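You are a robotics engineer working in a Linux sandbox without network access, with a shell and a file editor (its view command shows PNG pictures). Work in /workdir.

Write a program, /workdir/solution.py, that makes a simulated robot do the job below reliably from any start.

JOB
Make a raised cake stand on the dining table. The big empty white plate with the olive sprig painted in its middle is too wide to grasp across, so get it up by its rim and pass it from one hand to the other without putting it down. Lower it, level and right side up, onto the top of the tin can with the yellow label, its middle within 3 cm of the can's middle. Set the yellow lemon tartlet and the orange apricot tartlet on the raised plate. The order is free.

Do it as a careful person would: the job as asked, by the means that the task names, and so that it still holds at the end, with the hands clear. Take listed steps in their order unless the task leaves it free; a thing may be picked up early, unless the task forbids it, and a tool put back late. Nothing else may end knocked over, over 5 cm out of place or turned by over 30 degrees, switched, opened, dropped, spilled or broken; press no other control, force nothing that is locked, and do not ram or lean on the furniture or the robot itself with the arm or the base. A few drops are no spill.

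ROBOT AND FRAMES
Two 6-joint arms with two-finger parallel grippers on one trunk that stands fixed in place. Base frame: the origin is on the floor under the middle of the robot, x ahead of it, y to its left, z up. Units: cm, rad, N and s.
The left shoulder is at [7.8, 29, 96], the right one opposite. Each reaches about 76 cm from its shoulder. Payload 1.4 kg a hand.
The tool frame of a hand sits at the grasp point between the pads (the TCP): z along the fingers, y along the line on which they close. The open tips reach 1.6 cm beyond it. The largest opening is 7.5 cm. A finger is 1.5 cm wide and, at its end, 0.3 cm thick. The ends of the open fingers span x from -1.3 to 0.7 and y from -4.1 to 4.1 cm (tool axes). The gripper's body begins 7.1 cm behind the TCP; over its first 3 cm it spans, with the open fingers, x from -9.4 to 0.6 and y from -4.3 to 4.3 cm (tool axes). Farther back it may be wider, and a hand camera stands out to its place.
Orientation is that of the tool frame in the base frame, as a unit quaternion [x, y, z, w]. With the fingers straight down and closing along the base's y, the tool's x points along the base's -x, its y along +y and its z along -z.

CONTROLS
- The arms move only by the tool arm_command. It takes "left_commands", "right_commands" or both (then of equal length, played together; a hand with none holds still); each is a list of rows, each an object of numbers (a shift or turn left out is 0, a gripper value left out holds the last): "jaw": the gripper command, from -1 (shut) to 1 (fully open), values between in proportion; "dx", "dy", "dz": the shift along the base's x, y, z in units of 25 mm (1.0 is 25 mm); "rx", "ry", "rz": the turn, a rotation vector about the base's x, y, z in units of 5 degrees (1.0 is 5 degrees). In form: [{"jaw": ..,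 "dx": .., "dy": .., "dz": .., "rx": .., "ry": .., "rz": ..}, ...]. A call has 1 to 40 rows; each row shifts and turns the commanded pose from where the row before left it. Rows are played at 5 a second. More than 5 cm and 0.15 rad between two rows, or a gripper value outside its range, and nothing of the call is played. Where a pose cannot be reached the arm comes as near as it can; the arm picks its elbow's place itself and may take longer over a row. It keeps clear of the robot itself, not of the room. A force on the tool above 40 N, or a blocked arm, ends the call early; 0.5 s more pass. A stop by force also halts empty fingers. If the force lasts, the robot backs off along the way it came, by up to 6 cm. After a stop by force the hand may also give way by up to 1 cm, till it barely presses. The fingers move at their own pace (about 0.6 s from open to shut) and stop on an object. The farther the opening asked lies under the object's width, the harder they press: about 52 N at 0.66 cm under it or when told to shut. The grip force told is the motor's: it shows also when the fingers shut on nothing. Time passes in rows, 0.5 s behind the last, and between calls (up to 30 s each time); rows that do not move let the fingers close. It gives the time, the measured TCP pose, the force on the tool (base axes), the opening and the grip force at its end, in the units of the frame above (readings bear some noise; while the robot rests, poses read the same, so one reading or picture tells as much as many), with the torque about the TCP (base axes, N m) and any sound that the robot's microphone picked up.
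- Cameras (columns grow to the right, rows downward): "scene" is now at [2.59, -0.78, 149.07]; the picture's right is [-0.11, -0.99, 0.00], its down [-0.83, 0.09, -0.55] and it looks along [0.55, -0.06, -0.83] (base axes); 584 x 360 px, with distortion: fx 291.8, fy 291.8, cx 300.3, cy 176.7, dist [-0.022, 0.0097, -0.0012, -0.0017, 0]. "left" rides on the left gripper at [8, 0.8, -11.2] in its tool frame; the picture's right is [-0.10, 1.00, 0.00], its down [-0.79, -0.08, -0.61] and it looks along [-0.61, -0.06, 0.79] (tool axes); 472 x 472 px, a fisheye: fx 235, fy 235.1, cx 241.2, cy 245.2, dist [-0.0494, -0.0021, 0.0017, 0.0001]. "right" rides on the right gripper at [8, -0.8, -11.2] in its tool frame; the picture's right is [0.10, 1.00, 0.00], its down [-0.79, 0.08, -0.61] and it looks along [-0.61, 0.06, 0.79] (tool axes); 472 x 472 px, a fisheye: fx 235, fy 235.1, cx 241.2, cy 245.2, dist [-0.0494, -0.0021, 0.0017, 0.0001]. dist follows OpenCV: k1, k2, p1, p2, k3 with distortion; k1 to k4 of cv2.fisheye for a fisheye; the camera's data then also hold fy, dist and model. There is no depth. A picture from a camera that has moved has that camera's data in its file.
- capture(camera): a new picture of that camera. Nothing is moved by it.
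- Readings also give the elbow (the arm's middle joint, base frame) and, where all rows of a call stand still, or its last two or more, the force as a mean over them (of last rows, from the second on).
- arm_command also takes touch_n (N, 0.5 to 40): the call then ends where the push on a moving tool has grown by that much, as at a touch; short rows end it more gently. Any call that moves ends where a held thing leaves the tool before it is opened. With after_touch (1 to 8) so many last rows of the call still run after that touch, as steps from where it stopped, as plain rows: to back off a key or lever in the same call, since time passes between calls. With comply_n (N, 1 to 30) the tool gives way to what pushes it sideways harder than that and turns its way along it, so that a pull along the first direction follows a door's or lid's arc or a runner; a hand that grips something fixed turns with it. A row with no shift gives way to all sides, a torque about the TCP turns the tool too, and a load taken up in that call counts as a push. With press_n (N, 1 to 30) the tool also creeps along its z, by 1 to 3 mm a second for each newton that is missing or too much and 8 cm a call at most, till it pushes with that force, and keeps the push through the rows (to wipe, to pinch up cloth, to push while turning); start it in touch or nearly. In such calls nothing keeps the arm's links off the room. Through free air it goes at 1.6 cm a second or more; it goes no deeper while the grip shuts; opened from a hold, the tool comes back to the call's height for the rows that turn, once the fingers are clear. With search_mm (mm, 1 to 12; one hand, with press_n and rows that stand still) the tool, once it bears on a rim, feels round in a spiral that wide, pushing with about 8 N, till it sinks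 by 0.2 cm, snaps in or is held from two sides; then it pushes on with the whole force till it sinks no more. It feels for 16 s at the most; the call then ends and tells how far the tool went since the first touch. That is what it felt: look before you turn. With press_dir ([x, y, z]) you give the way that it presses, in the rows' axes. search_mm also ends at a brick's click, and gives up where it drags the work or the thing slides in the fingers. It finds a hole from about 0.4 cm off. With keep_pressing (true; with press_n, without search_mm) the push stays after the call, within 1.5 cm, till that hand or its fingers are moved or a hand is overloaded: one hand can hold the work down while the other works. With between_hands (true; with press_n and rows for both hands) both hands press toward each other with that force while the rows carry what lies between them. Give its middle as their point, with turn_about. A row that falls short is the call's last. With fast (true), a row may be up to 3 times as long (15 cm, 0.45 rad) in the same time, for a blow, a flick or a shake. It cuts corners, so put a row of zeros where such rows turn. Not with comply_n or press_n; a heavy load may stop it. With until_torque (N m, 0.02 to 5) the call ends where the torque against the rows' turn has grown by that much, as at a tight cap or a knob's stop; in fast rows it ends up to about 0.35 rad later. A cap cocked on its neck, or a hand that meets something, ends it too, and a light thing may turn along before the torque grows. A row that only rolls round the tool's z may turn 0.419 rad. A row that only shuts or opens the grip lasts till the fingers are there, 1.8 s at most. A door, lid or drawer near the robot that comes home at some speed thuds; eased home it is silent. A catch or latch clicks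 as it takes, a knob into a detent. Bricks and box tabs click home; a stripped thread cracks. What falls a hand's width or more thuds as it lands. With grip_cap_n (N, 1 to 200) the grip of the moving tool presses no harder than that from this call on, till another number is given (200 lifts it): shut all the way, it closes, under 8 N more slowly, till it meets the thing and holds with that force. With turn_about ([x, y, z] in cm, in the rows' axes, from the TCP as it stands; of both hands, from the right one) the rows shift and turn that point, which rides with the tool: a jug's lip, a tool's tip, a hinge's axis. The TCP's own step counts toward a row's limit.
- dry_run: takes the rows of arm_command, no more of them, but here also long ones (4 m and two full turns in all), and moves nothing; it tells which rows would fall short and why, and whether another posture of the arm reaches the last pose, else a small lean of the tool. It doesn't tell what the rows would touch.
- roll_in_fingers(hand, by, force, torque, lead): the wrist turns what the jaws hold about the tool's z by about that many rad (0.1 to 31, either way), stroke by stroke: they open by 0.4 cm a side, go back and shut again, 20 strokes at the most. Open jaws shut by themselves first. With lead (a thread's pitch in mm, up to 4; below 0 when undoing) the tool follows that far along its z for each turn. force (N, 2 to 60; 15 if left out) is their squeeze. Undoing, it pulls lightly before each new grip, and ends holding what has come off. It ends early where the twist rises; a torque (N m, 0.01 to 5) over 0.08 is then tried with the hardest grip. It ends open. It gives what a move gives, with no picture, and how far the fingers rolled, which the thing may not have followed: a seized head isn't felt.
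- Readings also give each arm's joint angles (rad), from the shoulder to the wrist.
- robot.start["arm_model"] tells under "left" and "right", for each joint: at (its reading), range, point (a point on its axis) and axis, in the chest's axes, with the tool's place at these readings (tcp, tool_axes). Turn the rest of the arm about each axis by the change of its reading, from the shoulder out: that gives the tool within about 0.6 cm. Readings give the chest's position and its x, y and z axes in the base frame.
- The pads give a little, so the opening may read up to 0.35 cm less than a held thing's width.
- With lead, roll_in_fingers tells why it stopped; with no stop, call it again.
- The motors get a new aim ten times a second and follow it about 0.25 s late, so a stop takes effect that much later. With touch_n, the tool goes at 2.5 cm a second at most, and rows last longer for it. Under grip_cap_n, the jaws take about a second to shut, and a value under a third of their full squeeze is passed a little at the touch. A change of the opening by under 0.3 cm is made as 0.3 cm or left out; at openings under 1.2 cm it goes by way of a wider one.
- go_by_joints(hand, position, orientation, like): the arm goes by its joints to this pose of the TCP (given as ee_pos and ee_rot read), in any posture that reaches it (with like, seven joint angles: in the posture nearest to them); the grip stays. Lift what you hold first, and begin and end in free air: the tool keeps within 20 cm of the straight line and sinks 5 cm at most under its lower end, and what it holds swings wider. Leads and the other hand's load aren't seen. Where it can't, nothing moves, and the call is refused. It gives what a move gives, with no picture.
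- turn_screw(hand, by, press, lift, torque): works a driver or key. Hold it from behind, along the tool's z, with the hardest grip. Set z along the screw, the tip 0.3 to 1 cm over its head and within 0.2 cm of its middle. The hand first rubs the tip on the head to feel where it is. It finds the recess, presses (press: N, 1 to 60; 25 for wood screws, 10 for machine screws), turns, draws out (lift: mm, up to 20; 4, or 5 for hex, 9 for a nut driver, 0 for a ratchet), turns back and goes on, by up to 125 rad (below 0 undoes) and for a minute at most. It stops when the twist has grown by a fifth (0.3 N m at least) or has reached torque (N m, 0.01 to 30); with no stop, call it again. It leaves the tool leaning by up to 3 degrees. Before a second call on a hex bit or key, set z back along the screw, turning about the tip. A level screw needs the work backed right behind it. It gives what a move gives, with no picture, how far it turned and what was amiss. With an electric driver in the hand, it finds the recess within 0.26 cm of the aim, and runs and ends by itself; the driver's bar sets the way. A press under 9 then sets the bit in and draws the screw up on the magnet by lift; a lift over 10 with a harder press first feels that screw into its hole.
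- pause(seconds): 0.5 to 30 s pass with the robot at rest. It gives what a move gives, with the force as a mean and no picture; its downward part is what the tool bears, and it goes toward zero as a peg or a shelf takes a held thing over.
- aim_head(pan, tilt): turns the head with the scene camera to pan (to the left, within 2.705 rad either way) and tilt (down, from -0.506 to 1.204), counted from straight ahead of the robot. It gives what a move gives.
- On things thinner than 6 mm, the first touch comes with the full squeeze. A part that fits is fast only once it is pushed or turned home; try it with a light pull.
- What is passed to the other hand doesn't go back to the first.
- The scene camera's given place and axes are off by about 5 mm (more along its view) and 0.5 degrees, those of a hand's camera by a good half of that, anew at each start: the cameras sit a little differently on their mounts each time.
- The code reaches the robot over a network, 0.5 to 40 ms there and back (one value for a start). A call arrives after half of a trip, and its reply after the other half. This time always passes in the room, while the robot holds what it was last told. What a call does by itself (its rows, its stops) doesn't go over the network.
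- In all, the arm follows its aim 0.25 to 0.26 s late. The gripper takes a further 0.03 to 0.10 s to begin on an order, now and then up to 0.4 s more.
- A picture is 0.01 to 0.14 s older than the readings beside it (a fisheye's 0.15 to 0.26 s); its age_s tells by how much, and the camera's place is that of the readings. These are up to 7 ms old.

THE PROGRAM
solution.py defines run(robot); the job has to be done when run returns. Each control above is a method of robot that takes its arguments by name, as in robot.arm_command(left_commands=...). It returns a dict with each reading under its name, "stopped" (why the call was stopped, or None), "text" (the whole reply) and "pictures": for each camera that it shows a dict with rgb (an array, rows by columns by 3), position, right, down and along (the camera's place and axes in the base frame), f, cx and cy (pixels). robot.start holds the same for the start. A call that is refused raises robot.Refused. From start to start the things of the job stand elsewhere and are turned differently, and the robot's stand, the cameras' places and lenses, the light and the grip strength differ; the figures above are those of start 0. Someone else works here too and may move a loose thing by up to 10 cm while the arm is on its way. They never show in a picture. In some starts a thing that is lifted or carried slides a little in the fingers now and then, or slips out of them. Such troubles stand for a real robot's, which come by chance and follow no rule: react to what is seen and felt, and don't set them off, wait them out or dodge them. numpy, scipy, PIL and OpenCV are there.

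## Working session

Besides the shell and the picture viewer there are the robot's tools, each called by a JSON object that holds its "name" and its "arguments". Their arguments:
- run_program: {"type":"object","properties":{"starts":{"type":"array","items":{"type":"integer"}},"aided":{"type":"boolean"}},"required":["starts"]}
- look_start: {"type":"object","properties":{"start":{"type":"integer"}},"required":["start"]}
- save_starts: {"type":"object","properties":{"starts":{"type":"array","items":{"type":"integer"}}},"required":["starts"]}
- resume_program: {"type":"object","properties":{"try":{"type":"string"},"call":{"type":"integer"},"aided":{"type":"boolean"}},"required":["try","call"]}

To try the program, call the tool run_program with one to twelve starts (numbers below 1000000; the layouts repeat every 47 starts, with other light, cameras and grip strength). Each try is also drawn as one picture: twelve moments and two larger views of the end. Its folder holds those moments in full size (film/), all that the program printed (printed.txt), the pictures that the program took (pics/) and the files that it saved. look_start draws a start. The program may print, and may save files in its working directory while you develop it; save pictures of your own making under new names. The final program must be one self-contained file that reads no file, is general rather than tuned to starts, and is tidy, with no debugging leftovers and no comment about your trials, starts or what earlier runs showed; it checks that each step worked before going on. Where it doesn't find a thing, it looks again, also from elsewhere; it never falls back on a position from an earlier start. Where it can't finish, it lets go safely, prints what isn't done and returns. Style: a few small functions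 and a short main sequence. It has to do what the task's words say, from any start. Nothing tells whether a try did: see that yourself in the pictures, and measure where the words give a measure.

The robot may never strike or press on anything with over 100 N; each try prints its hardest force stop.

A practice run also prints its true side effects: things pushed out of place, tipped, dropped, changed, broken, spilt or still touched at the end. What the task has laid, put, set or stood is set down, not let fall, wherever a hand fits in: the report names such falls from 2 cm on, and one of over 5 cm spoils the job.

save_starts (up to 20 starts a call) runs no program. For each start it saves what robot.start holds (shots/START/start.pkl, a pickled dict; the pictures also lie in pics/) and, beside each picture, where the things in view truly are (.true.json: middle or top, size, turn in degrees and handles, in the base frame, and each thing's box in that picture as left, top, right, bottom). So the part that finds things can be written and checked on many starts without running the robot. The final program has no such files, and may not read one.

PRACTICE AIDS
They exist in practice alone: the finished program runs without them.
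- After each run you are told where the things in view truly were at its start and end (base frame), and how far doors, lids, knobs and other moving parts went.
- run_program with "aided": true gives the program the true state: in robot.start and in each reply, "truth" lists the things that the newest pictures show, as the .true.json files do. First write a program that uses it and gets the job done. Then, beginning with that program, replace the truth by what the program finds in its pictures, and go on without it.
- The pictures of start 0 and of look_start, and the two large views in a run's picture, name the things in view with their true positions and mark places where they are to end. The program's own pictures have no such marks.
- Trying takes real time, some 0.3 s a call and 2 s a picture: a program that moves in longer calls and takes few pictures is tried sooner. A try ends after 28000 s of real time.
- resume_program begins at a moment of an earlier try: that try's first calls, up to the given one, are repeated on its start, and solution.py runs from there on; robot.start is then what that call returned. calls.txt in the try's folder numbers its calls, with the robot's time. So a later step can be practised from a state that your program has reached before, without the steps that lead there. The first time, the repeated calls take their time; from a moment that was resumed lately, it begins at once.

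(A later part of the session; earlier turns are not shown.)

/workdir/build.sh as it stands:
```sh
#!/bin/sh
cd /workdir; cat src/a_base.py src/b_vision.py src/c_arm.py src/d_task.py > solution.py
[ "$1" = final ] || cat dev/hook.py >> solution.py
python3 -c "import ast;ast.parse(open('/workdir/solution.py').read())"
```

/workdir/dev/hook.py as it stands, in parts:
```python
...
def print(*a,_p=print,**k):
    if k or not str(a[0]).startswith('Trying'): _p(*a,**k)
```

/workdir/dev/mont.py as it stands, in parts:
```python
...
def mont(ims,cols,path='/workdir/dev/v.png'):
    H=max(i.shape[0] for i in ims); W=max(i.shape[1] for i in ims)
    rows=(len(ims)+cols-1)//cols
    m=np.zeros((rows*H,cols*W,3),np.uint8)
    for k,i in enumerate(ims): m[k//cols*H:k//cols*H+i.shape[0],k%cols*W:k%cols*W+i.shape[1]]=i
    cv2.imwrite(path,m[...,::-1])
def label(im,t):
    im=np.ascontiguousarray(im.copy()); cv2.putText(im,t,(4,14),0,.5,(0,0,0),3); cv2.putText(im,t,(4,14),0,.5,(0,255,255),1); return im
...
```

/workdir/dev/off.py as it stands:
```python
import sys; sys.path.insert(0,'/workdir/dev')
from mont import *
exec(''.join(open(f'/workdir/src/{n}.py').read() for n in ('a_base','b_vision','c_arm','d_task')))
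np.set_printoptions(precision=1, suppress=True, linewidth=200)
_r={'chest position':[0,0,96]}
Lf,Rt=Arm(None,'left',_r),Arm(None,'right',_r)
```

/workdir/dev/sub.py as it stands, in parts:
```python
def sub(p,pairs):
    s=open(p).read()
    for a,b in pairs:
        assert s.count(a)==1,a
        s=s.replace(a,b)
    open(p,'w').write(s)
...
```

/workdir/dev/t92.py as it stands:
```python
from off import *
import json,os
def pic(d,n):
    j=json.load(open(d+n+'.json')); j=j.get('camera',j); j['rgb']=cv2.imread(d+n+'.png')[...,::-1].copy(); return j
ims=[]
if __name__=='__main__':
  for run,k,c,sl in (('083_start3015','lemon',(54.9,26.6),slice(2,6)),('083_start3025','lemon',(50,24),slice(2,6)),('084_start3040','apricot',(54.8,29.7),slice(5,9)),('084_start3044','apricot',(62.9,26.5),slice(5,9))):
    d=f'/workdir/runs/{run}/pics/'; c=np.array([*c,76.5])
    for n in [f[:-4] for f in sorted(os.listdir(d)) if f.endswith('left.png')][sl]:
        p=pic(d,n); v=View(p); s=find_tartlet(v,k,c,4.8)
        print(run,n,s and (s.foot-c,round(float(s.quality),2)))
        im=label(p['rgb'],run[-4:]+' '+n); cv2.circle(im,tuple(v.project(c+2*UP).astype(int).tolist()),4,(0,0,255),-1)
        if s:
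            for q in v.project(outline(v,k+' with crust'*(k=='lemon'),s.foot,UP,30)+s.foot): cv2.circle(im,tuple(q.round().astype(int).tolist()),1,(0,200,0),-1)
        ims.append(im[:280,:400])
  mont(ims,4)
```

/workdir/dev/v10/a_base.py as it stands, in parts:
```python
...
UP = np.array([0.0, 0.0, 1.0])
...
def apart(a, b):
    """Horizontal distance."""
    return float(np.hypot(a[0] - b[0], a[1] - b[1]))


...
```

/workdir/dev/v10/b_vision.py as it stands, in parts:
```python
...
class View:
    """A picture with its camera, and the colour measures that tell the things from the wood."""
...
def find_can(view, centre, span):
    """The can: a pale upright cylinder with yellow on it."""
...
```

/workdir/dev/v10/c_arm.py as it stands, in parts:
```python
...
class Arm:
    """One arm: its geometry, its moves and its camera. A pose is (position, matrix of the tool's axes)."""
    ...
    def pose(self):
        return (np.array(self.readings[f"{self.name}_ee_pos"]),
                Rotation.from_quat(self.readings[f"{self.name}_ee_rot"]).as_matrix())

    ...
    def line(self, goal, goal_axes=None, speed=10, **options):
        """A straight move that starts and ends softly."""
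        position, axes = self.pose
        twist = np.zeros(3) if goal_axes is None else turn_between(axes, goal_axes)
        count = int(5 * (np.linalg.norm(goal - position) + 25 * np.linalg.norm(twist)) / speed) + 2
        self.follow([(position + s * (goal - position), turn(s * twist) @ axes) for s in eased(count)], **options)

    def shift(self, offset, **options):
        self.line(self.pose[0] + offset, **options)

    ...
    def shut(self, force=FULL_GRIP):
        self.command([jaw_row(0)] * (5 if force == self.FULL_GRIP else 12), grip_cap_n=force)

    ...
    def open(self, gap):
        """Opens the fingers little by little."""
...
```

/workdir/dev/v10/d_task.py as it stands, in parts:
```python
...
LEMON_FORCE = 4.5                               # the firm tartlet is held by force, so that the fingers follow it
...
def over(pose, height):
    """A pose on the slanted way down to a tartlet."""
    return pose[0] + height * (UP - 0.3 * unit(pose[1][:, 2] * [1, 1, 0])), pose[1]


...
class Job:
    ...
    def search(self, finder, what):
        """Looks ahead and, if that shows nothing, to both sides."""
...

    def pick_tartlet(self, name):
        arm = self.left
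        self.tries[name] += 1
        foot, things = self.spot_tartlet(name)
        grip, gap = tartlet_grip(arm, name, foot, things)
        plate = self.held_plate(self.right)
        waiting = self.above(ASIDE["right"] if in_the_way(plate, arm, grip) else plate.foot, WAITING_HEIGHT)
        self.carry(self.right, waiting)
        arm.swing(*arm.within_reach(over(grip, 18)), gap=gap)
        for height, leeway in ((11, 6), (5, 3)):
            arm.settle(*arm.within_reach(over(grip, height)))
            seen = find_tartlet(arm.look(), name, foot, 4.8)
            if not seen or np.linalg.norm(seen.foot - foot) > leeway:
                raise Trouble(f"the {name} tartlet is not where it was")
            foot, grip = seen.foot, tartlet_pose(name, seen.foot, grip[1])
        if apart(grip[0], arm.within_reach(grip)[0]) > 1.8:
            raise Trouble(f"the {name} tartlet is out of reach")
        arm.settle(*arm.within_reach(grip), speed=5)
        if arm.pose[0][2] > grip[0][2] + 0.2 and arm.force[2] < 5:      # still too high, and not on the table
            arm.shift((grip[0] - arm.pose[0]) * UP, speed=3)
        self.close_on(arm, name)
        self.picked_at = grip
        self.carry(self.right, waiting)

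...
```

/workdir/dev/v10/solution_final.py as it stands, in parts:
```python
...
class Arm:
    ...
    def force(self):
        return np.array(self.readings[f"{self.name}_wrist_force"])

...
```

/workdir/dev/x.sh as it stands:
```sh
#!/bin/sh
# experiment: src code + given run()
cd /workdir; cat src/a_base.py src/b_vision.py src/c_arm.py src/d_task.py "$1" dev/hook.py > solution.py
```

View /workdir/dev/v.png

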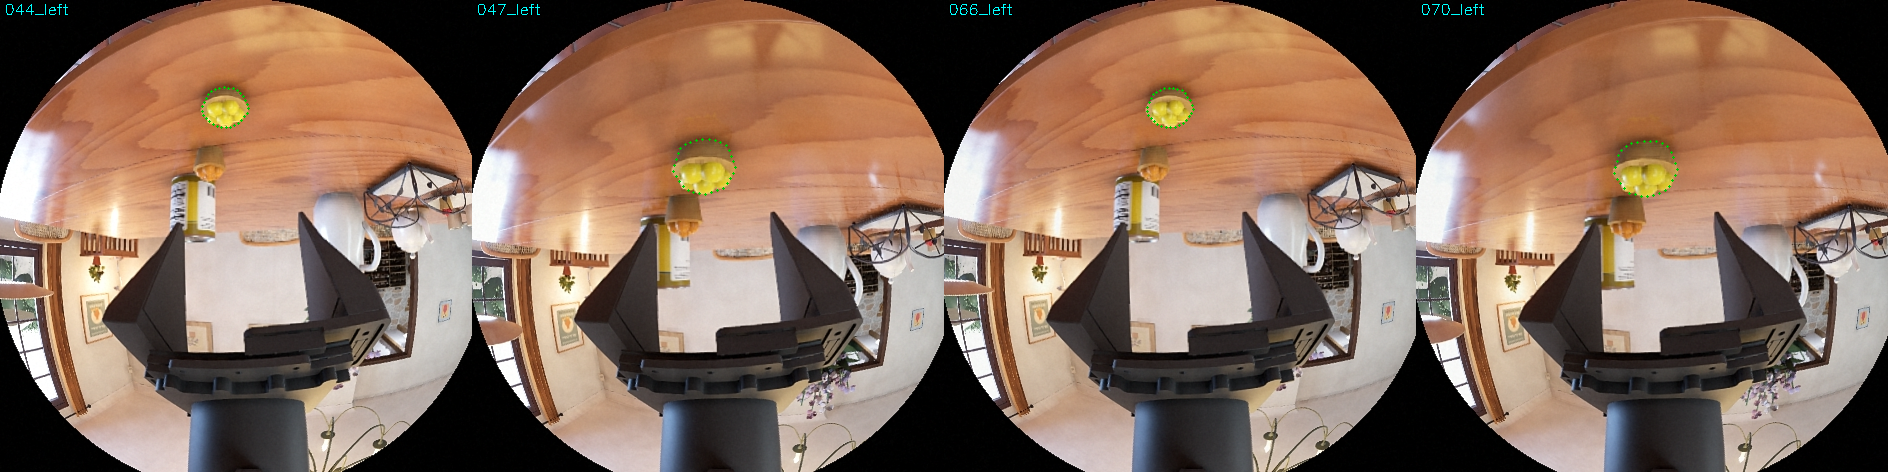

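```bash
cd /workdir && ./build.sh final; for r in runs/072_* runs/078_* runs/070_*; do grep -m1 -B2 'close_on' $r/log.txt | grep -v PIC | grep -v fit | sed 's/#[0-9]* //; s/<[a-z_]*:[0-9]*//; s/pick_tartlet/p/; s/ t[0-9]* l//' | tr '\n' '|' | cut -c1-250; echo " ${r##*start}"; done
```

```text
 2026
 2027
 2057
 2059
 2063
 2064
 2065
 2066
 2067
 2068
 2069
 2070
 2027
 2071
 2072
 2073
 2074
 2075
 2076
 2077
 2078
 2087
 2099
 2121
 2026
 2054
 2055
 2056
 2057
 2058
 2059
 2060
 2061
 2062
 2063
 2064
```

```bash
cd /workdir && python3 - <<'E'
import glob,re
for f in sorted(glob.glob('runs/07[28]_*/log.txt')):
    L=[l.strip() for l in open(f) if re.match(r'#\d+ pick_tartlet.* t\d+ l ',l)]
    out=[]
    for i,l in enumerate(L):
        g=float(re.search(r' g([\d.]+)',l)[1])
        if g<5.5 and float(re.search(r' g([\d.]+)',L[i-1])[1])>5.5:
            short=lambda l:' '.join(re.search(r'([\d.]+) ?\] \[.*?\] (F\[.*)',l).groups()).replace('  ',' ')
            out.append(' > '.join(short(x)[:34] for x in L[i-1:i+1]))
    print(f[14:18],' || '.join(out))
E
```

```text
2026 78.2 F[-3 1 2] g7.5 0N > 78.2 F[-1 1 2] g4.37 7N || 79.3 F[-3 1 2] g7.5 0N > 79.4 F[ 1 0 -1] g4.22 1N stopped i
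2027 78.8 F[-8 5 8] g7.49 0N > 78.8 F[-3 2 3] g4.21 3N || 80.1 F[-1 -1 2] g7.51 0N > 80.1 F[ 1 0 -1] g4.21 1N stopped i
2057 79.9 F[-3 3 2] g7.51 0N > 80.1 F[-3 1 1] g4.29 6N || 80.7 F[-1 -1 2] g7.51 0N > 80.8 F[0 0 0] g4.22 1N stopped in 
2059 77.3 F[-2 1 1] g7.51 0N > 77.4 F[-2 0 2] g4.29 6N || 78.8 F[-5 0 2] g7.48 0N > 78.8 F[0 0 0] g4.21 1N stopped in 
2063 79.8 F[-4 0 1] g7.49 0N > 80.1 F[0 0 2] g4.29 6N || 79.6 F[-4 1 2] g7.49 0N > 79.7 F[-2 1 2] g4.26 7N || 81. F[-1 -1 2] g7.49 0N > 81.1 F[0 1 0] g4.22 1N stopped in 
2064 78.1 F[-6 4 5] g7.49 0N > 78. F[-4 2 4] g4.25 4N || 79.1 F[-4 0 1] g7.49 0N > 79.2 F[1 0 0] g4.2 1N stopped in r
2065 77.9 F[-6 3 5] g7.5 0N > 77.9 F[-2 1 2] g4.27 5N || 79.4 F[-3 2 1] g7.47 0N > 79.5 F[ 0 -1 1] g4.28 1N stopped i
2066 76.8 F[-4 2 2] g7.52 0N > 76.8 F[-2 0 2] g4.28 4N || 77.9 F[-3 0 1] g7.48 0N > 78.1 F[ 0 -1 0] g4.2 1N stopped in
2067 79.1 F[-5 1 3] g7.5 0N > 79.2 F[-1 0 2] g4.4 6N || 80.3 F[-6 3 1] g7.5 0N > 80.4 F[-2 1 0] g4.22 1N stopped in
2068 79.1 F[-3 2 2] g7.49 0N > 79.2 F[-1 0 2] g4.3 4N || 80.4 F[ 3 -1 0] g7.49 0N > 80.5 F[3 0 0] g4.2 1N stopped in r
2069 78.3 F[-4 3 1] g7.5 0N > 78.5 F[-2 1 1] g4.29 4N || 79.5 F[-5 1 2] g7.5 0N > 79.6 F[1 0 0] g4.22 1N stopped in 
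2070 79.5 F[-3 2 2] g7.5 0N > 79.6 F[-1 1 2] g4.3 5N || 81. F[-8 2 2] g7.5 0N > 81.1 F[-3 1 1] g4.08 1N
2027 78.8 F[-8 5 12] g7.49 0N > 78.8 F[-6 2 6] g4.19 4N || 80.3 F[0 0 2] g7.51 0N > 80.2 F[ 0 -1 0] g4.21 1N stopped i
2071 79.7 F[-4 3 1] g7.51 0N > 79.8 F[-2 0 1] g4.33 4N || 81.5 F[-16  2  1] g7.51 0N > 81.6 F[ 0 0 -1] g4.22 1N stopped i
2072 77.9 F[-4 2 5] g7.49 0N > 77.8 F[-2 1 2] g4.29 6N || 79.3 F[-4 2 1] g7.49 0N > 79.3 F[-1 1 -1] g4.21 1N stopped i
2073 78.2 F[-3 0 1] g7.5 0N > 78.3 F[-1 0 1] g4.37 7N || 79.3 F[-2 0 1] g7.5 0N > 79.4 F[0 0 0] g4.21 1N stopped in 
2074 78.8 F[-6 4 7] g7.49 0N > 78.8 F[-4 2 4] g4.28 2N || 80.2 F[0 0 2] g7.46 0N > 80.2 F[0 0 0] g4.19 1N stopped in 
2075 78.2 F[-3 2 3] g7.5 0N > 78.4 F[-4 2 1] g4.28 5N || 79.8 F[-7 2 1] g7.5 0N > 79.8 F[2 0 1] g4.22 2N stopped in 
2076 78. F[-4 0 2] g7.49 0N > 78. F[-4 0 2] g4.32 6N || 79.1 F[-10  3  2] g7.49 0N > 79.3 F[1 0 0] g4.21 1N stopped in 
2077 78.1 F[-7 4 1] g7.49 0N > 78.1 F[-1 1 1] g4.33 6N || 79. F[0 0 1] g7.49 0N > 79. F[1 0 1] g4.21 1N stopped in r
2078 77.6 F[-7 1 4] g7.5 0N > 77.6 F[-4 0 3] g4.29 5N || 78.7 F[-8 1 2] g7.48 0N > 78.9 F[0 0 0] g4.09 1N stopped in 
2087 77.1 F[-2 1 1] g7.49 0N > 77.2 F[0 1 1] g4.3 6N || 78.8 F[2 0 2] g6.3 0N > 78.8 F[-8 2 2] g4.2 1N
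2099 79. F[-4 0 2] g7.5 0N > 79.2 F[-2 0 1] g4.29 6N || 80.7 F[-4 2 0] g7.5 0N > 80.7 F[ 0 0 -1] g4.22 1N stopped i
2121 78.8 F[-7 4 10] g7.48 0N > 78.8 F[-4 2 5] g4.24 4N || 79.9 F[ 0 -1 2] g7.5 0N > 79.9 F[ 1 -1 0] g4.21 1N stopped i
```

```bash
cd /workdir && cat > dev/x16.py <<'E'


def run(robot):
    r=dict(robot.start); arm=Arm(robot,'left',r)
    say=lambda t:print(t,arm.pose[0].round(2).tolist(),arm.force,arm.gap,arm.squeeze,end='\n')
    say('before')
    if EASE: arm.shift(EASE*UP,speed=3); say('eased')
    try: arm.shut(LEMON_FORCE)
    except Trouble as e: print(e,end='\n')
    say('shut')
    if arm.gap<5: arm.line(*over(arm.pose,6),speed=8); say('lifted')
E
(echo "EASE=0"; cat dev/x16.py) > /tmp/x.py; sh dev/x.sh /tmp/x.py
```

```text
(no output)
```

{"name": "resume_program", "arguments": {"try": "085_start3059", "call": 43}}

```text
start 3059: the program ran to its end; ended at 59 s after 1 calls; force stops 1, the hardest at 40 N; side effects: dinner plate is still touched; picture: runs/087_start3059/film.png
truly, at the start (base frame, cm): dinner plate middle [45.5, -30.9, 77.4], turned 106.0 degrees; can of fruit middle [66.9, 8.1, 82.2], turned 65.0 degrees; lemon tartlet middle [45.8, 20.9, 78.1], turned -80.0 degrees; apricot tartlet middle [56.6, 15.4, 78.8], turned -53.0 degrees
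truly, at the end (base frame, cm): dinner plate middle [44.6, -30.8, 94.0], turned 61.0 degrees; can of fruit middle [66.9, 8.1, 82.2], turned 65.0 degrees; lemon tartlet middle [45.8, 20.9, 78.1], turned -80.0 degrees; apricot tartlet middle [56.6, 15.4, 78.8], turned -53.0 degrees; wire napkin holder middle [73.0, 54.5, 81.1], turned 166.0 degrees; white napkin middle [73.0, 54.5, 77.8], its own corners [[82.3, 60.0, 77.7], [81.7, 60.2, 77.8], [81.8, 59.7, 77.9], [81.8, 59.5, 78.0]], 27% lying open; flower jug middle [85.1, 39.6, 86.6], turned 130.0 degrees
before [45.65, 21.28, 77.86] [-12.9   1.4  14.7] 7.48 0.1
the left arm stopped in row 1 (left hand): the force on the tool passed its limit at 40 N (the readings are from after the stop); the commanded pose is now the measured one
shut [45.72, 21.42, 77.88] [ 0.2  0.1 -0.1] 6.86 0.0
```

```bash
cd /workdir && (echo "EASE=0.15"; cat dev/x16.py) > /tmp/x.py; sh dev/x.sh /tmp/x.py
```

```text
(no output)
```

{"name": "resume_program", "arguments": {"try": "085_start3059", "call": 43}}

```text
start 3059: the program ran to its end; ended at 66 s after 3 calls; force stops 0; side effects: lemon tartlet is still touched; dinner plate is still touched; picture: runs/088_start3059/film.png
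truly, at the start (base frame, cm): dinner plate middle [45.5, -30.9, 77.4], turned 106.0 degrees; can of fruit middle [66.9, 8.1, 82.2], turned 65.0 degrees; lemon tartlet middle [45.8, 20.9, 78.1], turned -80.0 degrees; apricot tartlet middle [56.6, 15.4, 78.8], turned -53.0 degrees
truly, at the end (base frame, cm): dinner plate middle [45.4, -30.6, 98.2], turned 63.0 degrees; can of fruit middle [66.9, 8.1, 82.2], turned 65.0 degrees; lemon tartlet middle [44.1, 21.4, 83.3], turned -81.0 degrees; apricot tartlet middle [56.6, 15.4, 78.8], turned -53.0 degrees; wire napkin holder middle [73.0, 54.5, 81.1], turned 166.0 degrees; white napkin middle [73.0, 54.5, 77.8], its own corners [[82.3, 60.0, 77.7], [81.7, 60.2, 77.8], [81.8, 59.7, 77.9], [81.8, 59.5, 78.0]], 27% lying open; flower jug middle [85.1, 39.6, 86.6], turned 130.0 degrees
before [45.65, 21.28, 77.86] [-12.9   1.4  14.7] 7.48 0.1
eased [45.65, 21.26, 77.87] [-10.5   1.8  11.6] 7.48 0.0
shut [46.59, 20.79, 77.81] [-3.3  1.   3. ] 4.24 4.6
lifted [44.81, 21.19, 83.12] [ 2.5 -0.4 -1.6] 4.24 4.9
```

```bash
cd /workdir && ./build.sh final
```

```text
(no output)
```

```bash
cd /workdir && PYTHONPATH=dev python3 - <<'E'
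from sub import sub
sub('src/d_task.py',[
('''        if arm.pose[0][2] > grip[0][2] + 0.2 and arm.force[2] < 5:      # still too high, and not on the table
            arm.shift((grip[0] - arm.pose[0]) * UP, speed=3)
''','''        if arm.pose[0][2] > grip[0][2] + 0.2 and arm.force[2] < 5:      # still too high, and not on the table
            arm.shift((grip[0] - arm.pose[0]) * UP, speed=3)
        if arm.force[2] > 8:                                            # the closing fingertips would drag on it
            arm.shift(0.35 * UP, speed=3)
''')])
E
./build.sh final && awk 'length>120' solution.py; mkdir -p dev/v11 && cp src/*.py dev/v11/ && cp solution.py dev/v11/solution_final.py; diff dev/v10/solution_final.py solution.py
```

```text
917a918,919
>         if arm.force[2] > 8:                                            # the closing fingertips would drag on it
>             arm.shift(0.35 * UP, speed=3)
```

{"name": "run_program", "arguments": {"starts": [3059,2027,2121,3060,3061,3062,3063,3064,3065,3066,3067,3068]}}

```text
start 3059: the program ran to its end; ended at 246 s after 175 calls; force stops 0; side effects: none; picture: runs/089_start3059/film.png
truly, at the start (base frame, cm): dinner plate middle [45.5, -30.9, 77.4], turned 106.0 degrees; can of fruit middle [66.9, 8.1, 82.2], turned 65.0 degrees; lemon tartlet middle [45.8, 20.9, 78.1], turned -80.0 degrees; apricot tartlet middle [56.6, 15.4, 78.8], turned -53.0 degrees
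truly, at the end (base frame, cm): dinner plate middle [62.0, 1.9, 88.9], turned 125.0 degrees; can of fruit middle [61.9, 1.9, 82.2], turned 66.0 degrees; lemon tartlet middle [61.3, 6.7, 90.5], turned -85.0 degrees; apricot tartlet middle [58.2, 0.1, 91.2], turned -56.0 degrees
Done.

start 2027: the program ran to its end; ended at 253 s after 174 calls; force stops 0; side effects: none; picture: runs/089_start2027/film.png
truly, at the start (base frame, cm): dinner plate middle [62.3, -15.7, 77.4], turned 53.0 degrees; can of fruit middle [71.0, 10.0, 82.2], turned -70.0 degrees; lemon tartlet middle [40.4, 11.2, 78.1], turned 84.0 degrees; apricot tartlet middle [45.0, 26.5, 78.8], turned 27.0 degrees; wire napkin holder middle [34.3, 54.8, 81.1], turned -149.0 degrees
truly, at the end (base frame, cm): dinner plate middle [70.8, 10.0, 88.9], turned 91.0 degrees; can of fruit middle [71.0, 10.0, 82.2], turned -70.0 degrees; lemon tartlet middle [69.1, 13.5, 90.5], turned 100.0 degrees; apricot tartlet middle [71.4, 5.2, 91.2], turned 26.0 degrees; wire napkin holder middle [34.3, 54.8, 81.1], turned -149.0 degrees; white napkin middle [34.3, 54.8, 77.8], its own corners [[37.0, 65.3, 77.7], [36.4, 65.0, 77.8], [36.8, 64.6, 77.9], [37.0, 64.6, 78.0]], 27% lying open; strawberry tartlet middle [28.6, 72.5, 80.0], turned -135.0 degrees; flower bunch middle [56.1, 52.7, 101.9], turned -135.0 degrees; flower jug middle [53.4, 52.9, 86.6], turned 175.0 degrees; cake plate middle [25.8, 75.3, 77.6], turned -135.0 degrees
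Done.

start 2121: the program ran to its end; ended at 226 s after 148 calls; force stops 0; side effects: none; picture: runs/089_start2121/film.png
truly, at the start (base frame, cm): dinner plate middle [62.3, -15.7, 77.4], turned 53.0 degrees; can of fruit middle [71.0, 10.0, 82.2], turned -70.0 degrees; lemon tartlet middle [40.4, 11.2, 78.1], turned 84.0 degrees; apricot tartlet middle [45.0, 26.5, 78.8], turned 27.0 degrees; wire napkin holder middle [34.3, 54.8, 81.1], turned -149.0 degrees; white napkin middle [34.3, 54.8, 77.8], its own corners [[37.0, 65.3, 77.7], [36.4, 65.0, 77.8], [36.8, 64.6, 77.9], [37.0, 64.6, 78.0]], 27% lying open
truly, at the end (base frame, cm): dinner plate middle [69.9, 9.6, 88.9], turned 96.0 degrees; can of fruit middle [71.0, 10.0, 82.2], turned -70.0 degrees; lemon tartlet middle [68.0, 12.9, 90.5], turned 114.0 degrees; apricot tartlet middle [68.3, 4.8, 91.2], turned 33.0 degrees; wire napkin holder middle [34.3, 54.8, 81.1], turned -149.0 degrees; white napkin middle [34.3, 54.8, 77.8], its own corners [[37.0, 65.3, 77.7], [36.4, 65.0, 77.8], [36.8, 64.6, 77.9], [37.0, 64.6, 78.0]], 27% lying open; strawberry tartlet middle [28.6, 72.5, 80.0], turned -135.0 degrees; flower bunch middle [56.1, 52.7, 101.9], turned -135.0 degrees; cake plate middle [25.8, 75.3, 77.6], turned -135.0 degrees; flower jug middle [53.4, 52.9, 86.6], turned 175.0 degrees; raspberry tartlet middle [29.0, 77.8, 79.4], turned -135.0 degrees
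Done.

start 3060: the program ran to its end; ended at 214 s after 143 calls; force stops 0; side effects: none; picture: runs/089_start3060/film.png
truly, at the start (base frame, cm): dinner plate middle [54.3, -29.2, 77.4], turned 113.0 degrees; can of fruit middle [56.7, 6.5, 82.2], turned -158.0 degrees; lemon tartlet middle [48.4, 24.1, 78.1], turned -100.0 degrees; apricot tartlet middle [56.5, 24.8, 78.8], turned 5.0 degrees
truly, at the end (base frame, cm): dinner plate middle [56.6, 6.5, 88.9], turned 152.0 degrees; can of fruit middle [56.7, 6.5, 82.2], turned -158.0 degrees; lemon tartlet middle [56.0, 10.9, 90.5], turned -102.0 degrees; apricot tartlet middle [53.1, 3.8, 91.2], turned 1.0 degrees
Done.

start 3061: the program ran to its end; ended at 259 s after 182 calls; force stops 0; side effects: none; picture: runs/089_start3061/film.png
truly, at the start (base frame, cm): dinner plate middle [62.3, -15.7, 77.4], turned 53.0 degrees; can of fruit middle [71.0, 10.1, 82.2], turned -70.0 degrees; lemon tartlet middle [40.4, 11.3, 78.1], turned 85.0 degrees; apricot tartlet middle [45.0, 26.5, 78.8], turned 27.0 degrees; wire napkin holder middle [34.3, 54.8, 81.1], turned -149.0 degrees; white napkin middle [34.3, 54.8, 77.8], its own corners [[37.0, 65.3, 77.7], [36.4, 65.0, 77.8], [36.8, 64.7, 77.9], [37.0, 64.6, 78.0]], 27% lying open
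truly, at the end (base frame, cm): dinner plate middle [70.8, 10.1, 88.9], turned 84.0 degrees; can of fruit middle [71.0, 10.1, 82.2], turned -70.0 degrees; lemon tartlet middle [68.9, 13.7, 90.5], turned 101.0 degrees; apricot tartlet middle [68.9, 5.5, 91.2], turned 23.0 degrees; wire napkin holder middle [34.3, 54.8, 81.1], turned -149.0 degrees; white napkin middle [34.3, 54.8, 77.8], its own corners [[37.0, 65.3, 77.7], [36.4, 65.0, 77.8], [36.8, 64.7, 77.9], [37.0, 64.6, 78.0]], 27% lying open; strawberry tartlet middle [28.6, 72.5, 80.0], turned -135.0 degrees; flower bunch middle [56.1, 52.7, 101.9], turned -135.0 degrees; cake plate middle [25.8, 75.3, 77.6], turned -135.0 degrees; flower jug middle [53.4, 52.9, 86.6], turned 175.0 degrees; raspberry tartlet middle [29.0, 77.9, 79.4], turned -135.0 degrees
Done.

start 3062: the program ran to its end; ended at 226 s after 152 calls; force stops 0; side effects: none; picture: runs/089_start3062/film.png
truly, at the start (base frame, cm): dinner plate middle [54.1, -23.9, 77.4], turned 87.0 degrees; can of fruit middle [74.9, -4.2, 82.2], turned -173.0 degrees; lemon tartlet middle [54.9, 26.6, 78.1], turned 5.0 degrees; apricot tartlet middle [70.8, 17.3, 78.8], turned -46.0 degrees
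truly, at the end (base frame, cm): dinner plate middle [74.6, -4.2, 88.9], turned 107.0 degrees; can of fruit middle [74.9, -4.2, 82.2], turned -173.0 degrees; lemon tartlet middle [74.3, 0.7, 90.5], turned -8.0 degrees; apricot tartlet middle [71.1, -5.9, 91.2], turned -52.0 degrees
Done.

start 3063: the program ran to its end; ended at 220 s after 148 calls; force stops 0; side effects: none; picture: runs/089_start3063/film.png
truly, at the start (base frame, cm): dinner plate middle [53.0, -37.2, 77.4], turned 78.0 degrees; can of fruit middle [59.4, -7.2, 82.2], turned -124.0 degrees; lemon tartlet middle [59.8, 20.3, 78.1], turned 28.0 degrees; apricot tartlet middle [68.3, 17.5, 78.8], turned -19.0 degrees
truly, at the end (base frame, cm): dinner plate middle [59.3, -6.9, 88.9], turned 100.0 degrees; can of fruit middle [59.4, -7.2, 82.2], turned -124.0 degrees; lemon tartlet middle [60.0, -2.5, 90.5], turned 3.0 degrees; apricot tartlet middle [54.8, -8.0, 91.2], turned -45.0 degrees
Done.

start 3064: the program ran to its end; ended at 228 s after 147 calls; force stops 0; side effects: none; picture: runs/089_start3064/film.png
truly, at the start (base frame, cm): dinner plate middle [52.8, -37.1, 77.4], turned 176.0 degrees; can of fruit middle [60.0, -15.5, 82.2], turned 46.0 degrees; lemon tartlet middle [63.6, 1.5, 78.1], turned 36.0 degrees; apricot tartlet middle [62.5, 10.7, 78.8], turned 143.0 degrees
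truly, at the end (base frame, cm): dinner plate middle [59.0, -15.4, 88.9], turned -158.0 degrees; can of fruit middle [60.0, -15.5, 82.2], turned 46.0 degrees; lemon tartlet middle [60.0, -11.1, 90.5], turned -3.0 degrees; apricot tartlet middle [54.3, -15.7, 91.2], turned 122.0 degrees
Done.

start 3065: the program ran to its end; ended at 222 s after 143 calls; force stops 0; side effects: none; picture: runs/089_start3065/film.png
truly, at the start (base frame, cm): dinner plate middle [61.9, -16.9, 77.4], turned -103.0 degrees; can of fruit middle [59.2, 12.3, 82.2], turned -96.0 degrees; lemon tartlet middle [59.5, 26.1, 78.1], turned 89.0 degrees; apricot tartlet middle [71.7, 21.2, 78.8], turned 49.0 degrees
truly, at the end (base frame, cm): dinner plate middle [59.2, 12.3, 88.9], turned -78.0 degrees; can of fruit middle [59.2, 12.3, 82.2], turned -96.0 degrees; lemon tartlet middle [57.6, 16.3, 90.5], turned 107.0 degrees; apricot tartlet middle [56.6, 7.5, 91.2], turned 68.0 degrees
Done.

start 3066: the program ran to its end; ended at 238 s after 159 calls; force stops 0; side effects: none; picture: runs/089_start3066/film.png
truly, at the start (base frame, cm): dinner plate middle [53.5, -24.1, 77.4], turned -85.0 degrees; can of fruit middle [75.7, 4.0, 82.2], turned 128.0 degrees; lemon tartlet middle [53.5, 26.0, 78.1], turned 88.0 degrees; apricot tartlet middle [64.1, 5.4, 78.8], turned 95.0 degrees
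truly, at the end (base frame, cm): dinner plate middle [75.6, 4.3, 88.9], turned -45.0 degrees; can of fruit middle [75.7, 4.0, 82.2], turned 128.0 degrees; lemon tartlet middle [74.3, 8.8, 90.5], turned 88.0 degrees; apricot tartlet middle [72.0, 1.4, 91.2], turned 107.0 degrees
Done.

start 3067: the program ran to its end; ended at 249 s after 159 calls; force stops 0; side effects: none; picture: runs/089_start3067/film.png
truly, at the start (base frame, cm): dinner plate middle [53.7, -33.1, 77.4], turned 164.0 degrees; can of fruit middle [79.5, -12.0, 82.2], turned -172.0 degrees; lemon tartlet middle [49.6, 11.7, 78.1], turned 35.0 degrees; apricot tartlet middle [71.5, 9.8, 78.8], turned 26.0 degrees
truly, at the end (base frame, cm): dinner plate middle [79.6, -11.7, 88.9], turned -131.0 degrees; can of fruit middle [79.5, -12.0, 82.2], turned -172.0 degrees; lemon tartlet middle [77.7, -8.4, 90.5], turned 65.0 degrees; apricot tartlet middle [78.6, -16.7, 91.2], turned 51.0 degrees
Done.

start 3068: the program ran to its end; ended at 251 s after 173 calls; force stops 0; side effects: none; picture: runs/089_start3068/film.png
truly, at the start (base frame, cm): dinner plate middle [58.1, -44.4, 77.4], turned 82.0 degrees; can of fruit middle [61.3, -13.5, 82.2], turned -25.0 degrees; lemon tartlet middle [47.7, 5.4, 78.1], turned -37.0 degrees; apricot tartlet middle [58.2, 11.9, 78.8], turned -166.0 degrees
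truly, at the end (base frame, cm): dinner plate middle [60.7, -13.2, 88.9], turned 111.0 degrees; can of fruit middle [61.3, -13.5, 82.2], turned -25.0 degrees; lemon tartlet middle [61.8, -9.3, 90.5], turned -50.0 degrees; apricot tartlet middle [56.3, -13.4, 91.2], turned 169.0 degrees
Done.
```

```bash
cd /workdir/dev && python3 - <<'E'
from t92 import *
d='/workdir/runs/089_start3059/pics/'
N=[f[:-4] for f in sorted(os.listdir(d)) if f.endswith('.png')]
last=None;first=None
for n in N:
    if 'scene' in n:
        c=find_can(View(pic(d,n)),np.array([64,5,76.5]),10)
        if c and c.quality>.5:
            print(n[:3],c.foot[:2],end='; ')
            if apart(c.foot,(66.9,8.1))<3: last=n
            elif not first and apart(c.foot,(61.9,1.9))<3: first=n
B=N[N.index(last):N.index(first)+1]; print(B)
B=[n for n in B if 'scene' not in n or n in(last,first)] if len(B)>12 else B
mont([label(cv2.resize(pic(d,n)['rgb'][:,100:460] if 'scene' in n else pic(d,n)['rgb'],(360,360)),n) for n in B],4)
E
```

```text
000 [69.3  9.8]; 009 [69.   9.8]; 027 [69.1  9.8]; 029 [69.1  9.8]; 031 [69.1  9.8]; 032 [69.1  9.8]; 033 [69.1  9.8]; 034 [69.1  9.8]; 035 [69.1  9.8]; 037 [69.1  9.8]; 039 [69.1  9.8]; 053 [69.1  9.8]; 057 [69.1  9.8]; 059 [69.1  9.8]; 061 [69.1 10. ]; 063 [69.1 10. ]; 065 [69.2 10. ]; 066 [69.1 10. ]; 080 [69.1 10. ]; 081 [69.1 10. ]; 082 [69.2 10. ]; 083 [69.1 10. ]; 084 [69.1 10. ]; 086 [69.1 10. ]; 088 [69.1 10. ]; 102 [64.1  3.6]; 154 [63.5  3.2]; 155 [63.6  3.2]; 163 [63.6  3.2]; 164 [63.6  3.2]; 166 [63.7  3.2]; 168 [63.9  3.3]; 170 [63.8  3.3]; 171 [63.8  3.3]; 172 [63.8  3.3]; 174 [63.7  3.1]; ['088_scene', '092_left', '095_left', '100_scene', '102_scene']
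```

View /workdir/dev/v.png

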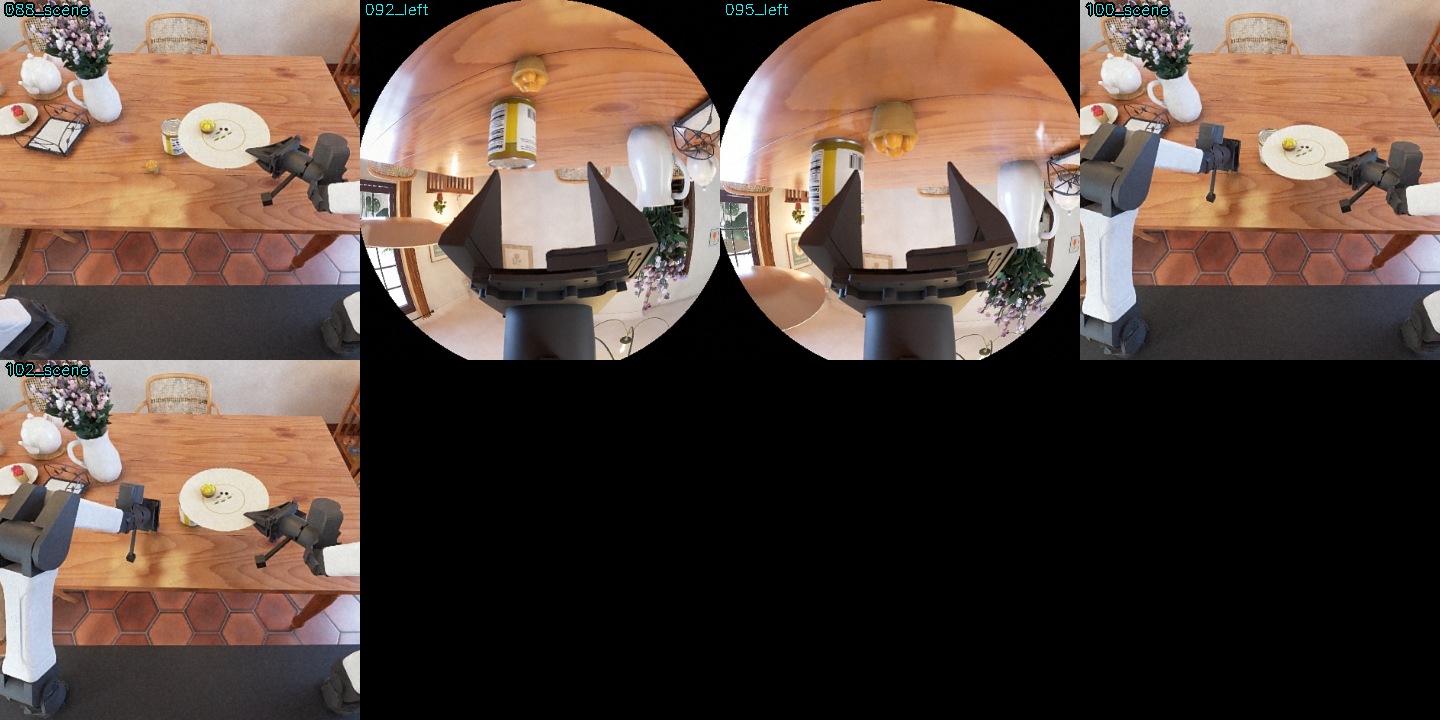

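{"name": "run_program", "arguments": {"starts": [3069,3070,3071,3072,3073,3074,3075,3076,3077,3078,3079,3080]}}

```text
start 3069: the program ran to its end; ended at 232 s after 152 calls; force stops 0; side effects: none; picture: runs/090_start3069/film.png
truly, at the start (base frame, cm): dinner plate middle [62.7, -37.8, 77.4], turned 171.0 degrees; can of fruit middle [72.5, -12.1, 82.2], turned -53.0 degrees; lemon tartlet middle [51.4, 5.4, 78.1], turned 80.0 degrees; apricot tartlet middle [72.4, 23.6, 78.8], turned -107.0 degrees
truly, at the end (base frame, cm): dinner plate middle [72.3, -12.1, 88.9], turned -149.0 degrees; can of fruit middle [72.5, -12.1, 82.2], turned -53.0 degrees; lemon tartlet middle [72.2, -7.8, 90.5], turned 84.0 degrees; apricot tartlet middle [68.6, -13.6, 91.2], turned -126.0 degrees
Done.

start 3070: the program ran to its end; ended at 249 s after 175 calls; force stops 0; side effects: none; picture: runs/090_start3070/film.png
truly, at the start (base frame, cm): dinner plate middle [53.8, -31.4, 77.4], turned -166.0 degrees; can of fruit middle [55.1, 0.8, 82.2], turned 89.0 degrees; lemon tartlet middle [58.5, 25.1, 78.1], turned 32.0 degrees; apricot tartlet middle [73.0, 17.8, 78.8], turned -93.0 degrees
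truly, at the end (base frame, cm): dinner plate middle [55.1, 0.8, 88.9], turned -143.0 degrees; can of fruit middle [55.1, 0.8, 82.2], turned 89.0 degrees; lemon tartlet middle [55.4, 5.0, 90.5], turned 11.0 degrees; apricot tartlet middle [51.3, -0.9, 91.2], turned -108.0 degrees
Done.

start 3071: the program ran to its end; ended at 224 s after 147 calls; force stops 0; side effects: none; picture: runs/090_start3071/film.png
truly, at the start (base frame, cm): dinner plate middle [59.9, -28.6, 77.4], turned 1.0 degrees; can of fruit middle [68.8, -1.7, 82.2], turned 117.0 degrees; lemon tartlet middle [55.2, 23.8, 78.1], turned -155.0 degrees; apricot tartlet middle [71.0, 12.2, 78.8], turned 38.0 degrees
truly, at the end (base frame, cm): dinner plate middle [68.7, -1.5, 88.9], turned 21.0 degrees; can of fruit middle [68.8, -1.7, 82.2], turned 117.0 degrees; lemon tartlet middle [69.3, 2.9, 90.5], turned 178.0 degrees; apricot tartlet middle [65.3, -4.4, 91.2], turned 19.0 degrees
Done.

start 3072: the program ran to its end; ended at 229 s after 152 calls; force stops 0; side effects: none; picture: runs/090_start3072/film.png
truly, at the start (base frame, cm): dinner plate middle [52.8, -37.1, 77.4], turned -102.0 degrees; can of fruit middle [77.0, -10.3, 82.2], turned 65.0 degrees; lemon tartlet middle [50.0, 24.0, 78.1], turned 70.0 degrees; apricot tartlet middle [62.4, 24.4, 78.8], turned -84.0 degrees
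truly, at the end (base frame, cm): dinner plate middle [77.0, -10.0, 88.9], turned -42.0 degrees; can of fruit middle [77.0, -10.3, 82.2], turned 66.0 degrees; lemon tartlet middle [75.8, -6.3, 90.5], turned 73.0 degrees; apricot tartlet middle [74.0, -13.0, 91.2], turned -82.0 degrees
Done.

start 3073: the program ran to its end; ended at 243 s after 169 calls; force stops 0; side effects: none; picture: runs/090_start3073/film.png
truly, at the start (base frame, cm): dinner plate middle [60.5, -32.7, 77.4], turned 30.0 degrees; can of fruit middle [66.2, 2.0, 82.2], turned -41.0 degrees; lemon tartlet middle [52.2, 5.3, 78.1], turned -54.0 degrees; apricot tartlet middle [72.1, 21.1, 78.8], turned -107.0 degrees
truly, at the end (base frame, cm): dinner plate middle [66.2, 2.1, 88.9], turned 66.0 degrees; can of fruit middle [66.2, 2.0, 82.2], turned -41.0 degrees; lemon tartlet middle [66.2, 6.4, 90.5], turned -46.0 degrees; apricot tartlet middle [62.0, 0.3, 91.2], turned -122.0 degrees
Done.

start 3074: the program ran to its end; ended at 233 s after 149 calls; force stops 0; side effects: none; picture: runs/090_start3074/film.png
truly, at the start (base frame, cm): dinner plate middle [32.1, -1.4, 77.4], turned 59.0 degrees; can of fruit middle [63.0, 1.6, 82.2], turned 33.0 degrees; lemon tartlet middle [54.3, 13.4, 78.1], turned -143.0 degrees; apricot tartlet middle [73.1, 9.1, 78.8], turned -130.0 degrees
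truly, at the end (base frame, cm): dinner plate middle [63.1, 1.7, 88.9], turned 48.0 degrees; can of fruit middle [63.0, 1.6, 82.2], turned 33.0 degrees; lemon tartlet middle [62.3, 5.9, 90.5], turned -144.0 degrees; apricot tartlet middle [59.2, -1.9, 91.2], turned -121.0 degrees
Done.

start 3075: the program ran to its end; ended at 218 s after 146 calls; force stops 0; side effects: none; picture: runs/090_start3075/film.png
truly, at the start (base frame, cm): dinner plate middle [54.5, -25.8, 77.4], turned 119.0 degrees; can of fruit middle [54.5, 0.8, 82.2], turned -144.0 degrees; lemon tartlet middle [60.3, 22.1, 78.1], turned 114.0 degrees; apricot tartlet middle [73.9, 15.8, 78.8], turned 140.0 degrees
truly, at the end (base frame, cm): dinner plate middle [54.3, 0.6, 88.9], turned 143.0 degrees; can of fruit middle [54.5, 0.8, 82.2], turned -144.0 degrees; lemon tartlet middle [54.5, 4.8, 90.5], turned 98.0 degrees; apricot tartlet middle [50.0, -1.6, 91.2], turned 126.0 degrees
Done.

start 3076: the program ran to its end; ended at 228 s after 149 calls; force stops 0; side effects: none; picture: runs/090_start3076/film.png
truly, at the start (base frame, cm): dinner plate middle [57.9, -34.8, 77.4], turned -82.0 degrees; can of fruit middle [71.9, -8.5, 82.2], turned 135.0 degrees; lemon tartlet middle [47.6, 7.1, 78.1], turned -122.0 degrees; apricot tartlet middle [68.1, 11.0, 78.8], turned 139.0 degrees
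truly, at the end (base frame, cm): dinner plate middle [71.4, -8.4, 88.9], turned -37.0 degrees; can of fruit middle [71.9, -8.5, 82.2], turned 135.0 degrees; lemon tartlet middle [71.2, -4.0, 90.5], turned -116.0 degrees; apricot tartlet middle [67.7, -10.5, 91.2], turned 137.0 degrees
Done.

start 3077: the program ran to its end; ended at 217 s after 143 calls; force stops 0; side effects: none; picture: runs/090_start3077/film.png
truly, at the start (base frame, cm): dinner plate middle [49.7, -36.0, 77.4], turned -136.0 degrees; can of fruit middle [67.6, -1.4, 82.2], turned 166.0 degrees; lemon tartlet middle [62.0, 15.7, 78.1], turned 117.0 degrees; apricot tartlet middle [49.7, 30.3, 78.8], turned -70.0 degrees
truly, at the end (base frame, cm): dinner plate middle [67.3, -1.2, 88.9], turned -102.0 degrees; can of fruit middle [67.6, -1.4, 82.2], turned 166.0 degrees; lemon tartlet middle [67.8, 3.4, 90.5], turned 102.0 degrees; apricot tartlet middle [63.3, -2.3, 91.2], turned -101.0 degrees
Done.

start 3078: the program ran to its end; ended at 235 s after 162 calls; force stops 0; side effects: none; picture: runs/090_start3078/film.png
truly, at the start (base frame, cm): dinner plate middle [52.6, -32.8, 77.4], turned 68.0 degrees; can of fruit middle [59.3, 1.1, 82.2], turned 62.0 degrees; lemon tartlet middle [47.6, 6.2, 78.1], turned -50.0 degrees; apricot tartlet middle [68.5, 26.9, 78.8], turned 98.0 degrees
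truly, at the end (base frame, cm): dinner plate middle [59.3, 1.1, 88.9], turned 103.0 degrees; can of fruit middle [59.3, 1.1, 82.2], turned 62.0 degrees; lemon tartlet middle [59.4, 5.5, 90.5], turned -44.0 degrees; apricot tartlet middle [56.0, -2.1, 91.2], turned 76.0 degrees
Done.

start 3079: the program ran to its end; ended at 218 s after 147 calls; force stops 0; side effects: none; picture: runs/090_start3079/film.png
truly, at the start (base frame, cm): dinner plate middle [55.1, -26.2, 77.4], turned -38.0 degrees; can of fruit middle [80.2, 6.8, 82.2], turned 160.0 degrees; lemon tartlet middle [57.9, 22.4, 78.1], turned 60.0 degrees; apricot tartlet middle [63.9, 31.1, 78.8], turned -136.0 degrees
truly, at the end (base frame, cm): dinner plate middle [79.8, 6.7, 88.9], turned 21.0 degrees; can of fruit middle [80.2, 6.8, 82.2], turned 160.0 degrees; lemon tartlet middle [78.3, 10.4, 90.5], turned 71.0 degrees; apricot tartlet middle [78.1, 2.0, 91.2], turned -136.0 degrees
Done.

start 3080: the program ran to its end; ended at 222 s after 145 calls; force stops 0; side effects: none; picture: runs/090_start3080/film.png
truly, at the start (base frame, cm): dinner plate middle [54.4, -32.2, 77.4], turned -154.0 degrees; can of fruit middle [57.5, -4.1, 82.2], turned -54.0 degrees; lemon tartlet middle [51.7, 10.5, 78.1], turned 136.0 degrees; apricot tartlet middle [68.9, 14.8, 78.8], turned 82.0 degrees
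truly, at the end (base frame, cm): dinner plate middle [57.8, -4.2, 88.9], turned -124.0 degrees; can of fruit middle [57.5, -4.1, 82.2], turned -54.0 degrees; lemon tartlet middle [57.4, 0.4, 90.5], turned 137.0 degrees; apricot tartlet middle [54.2, -7.5, 91.2], turned 71.0 degrees
Done.
```

View /workdir/runs/090_start3080/film.png

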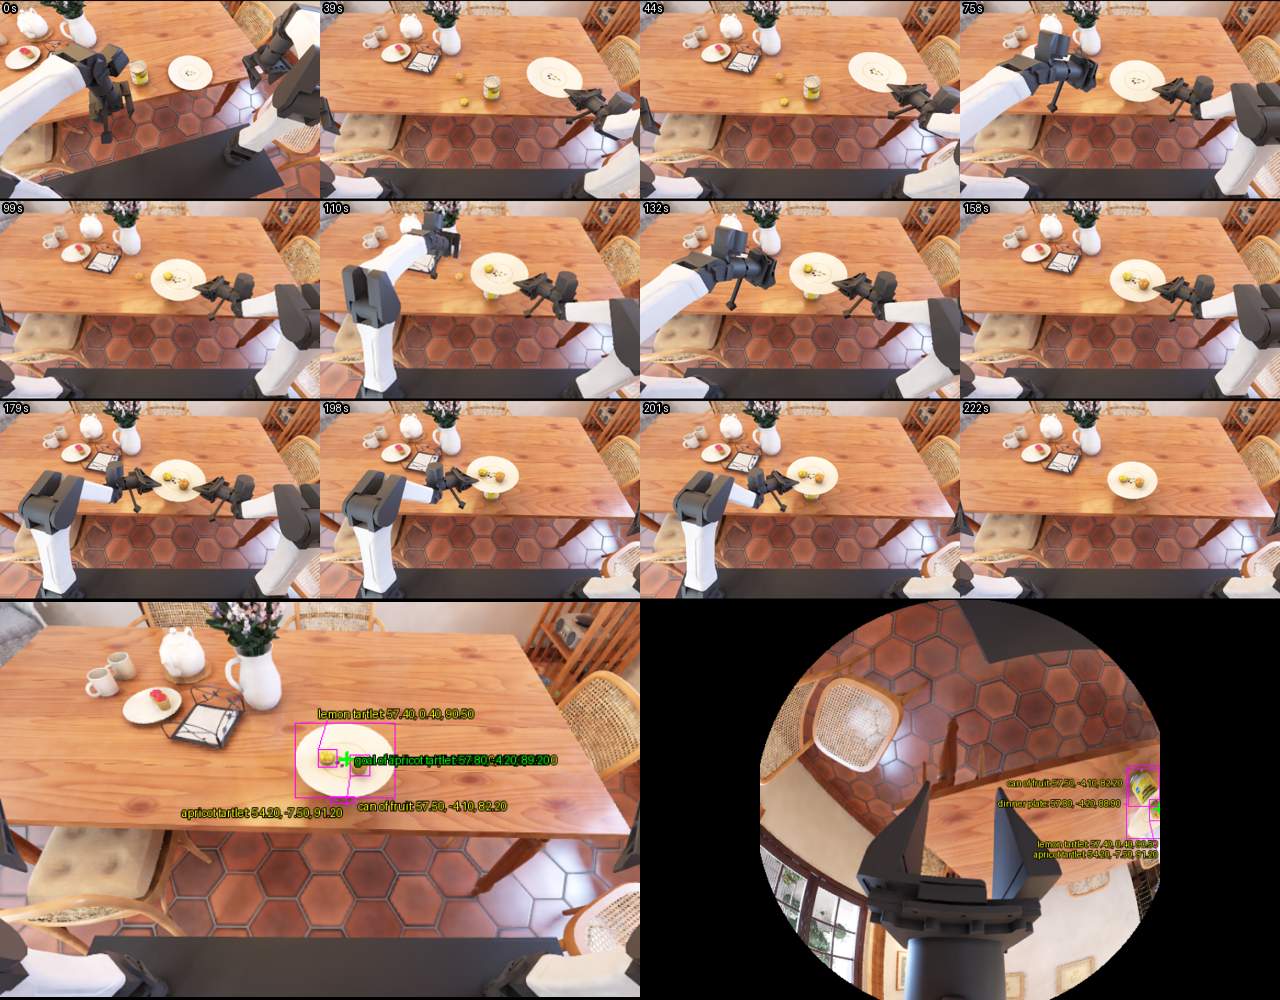

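```bash
cd /workdir && cmp solution.py runs/090_start3080/solution.py && echo "same as last run"; grep -nE "truth|pickle|[^.]open\(|imwrite|dev hook|TODO|print\(" solution.py; awk 'length>120' solution.py | wc -l; grep -n "#" solution.py | grep -iE "start|trial|run |layout"
```

```text
same as last run
486:    def open(self, gap):
1015:            print("Trying again:", trouble)
1020:    print("Not done: " + "; ".join(undone) if undone else "Done.")
0
```

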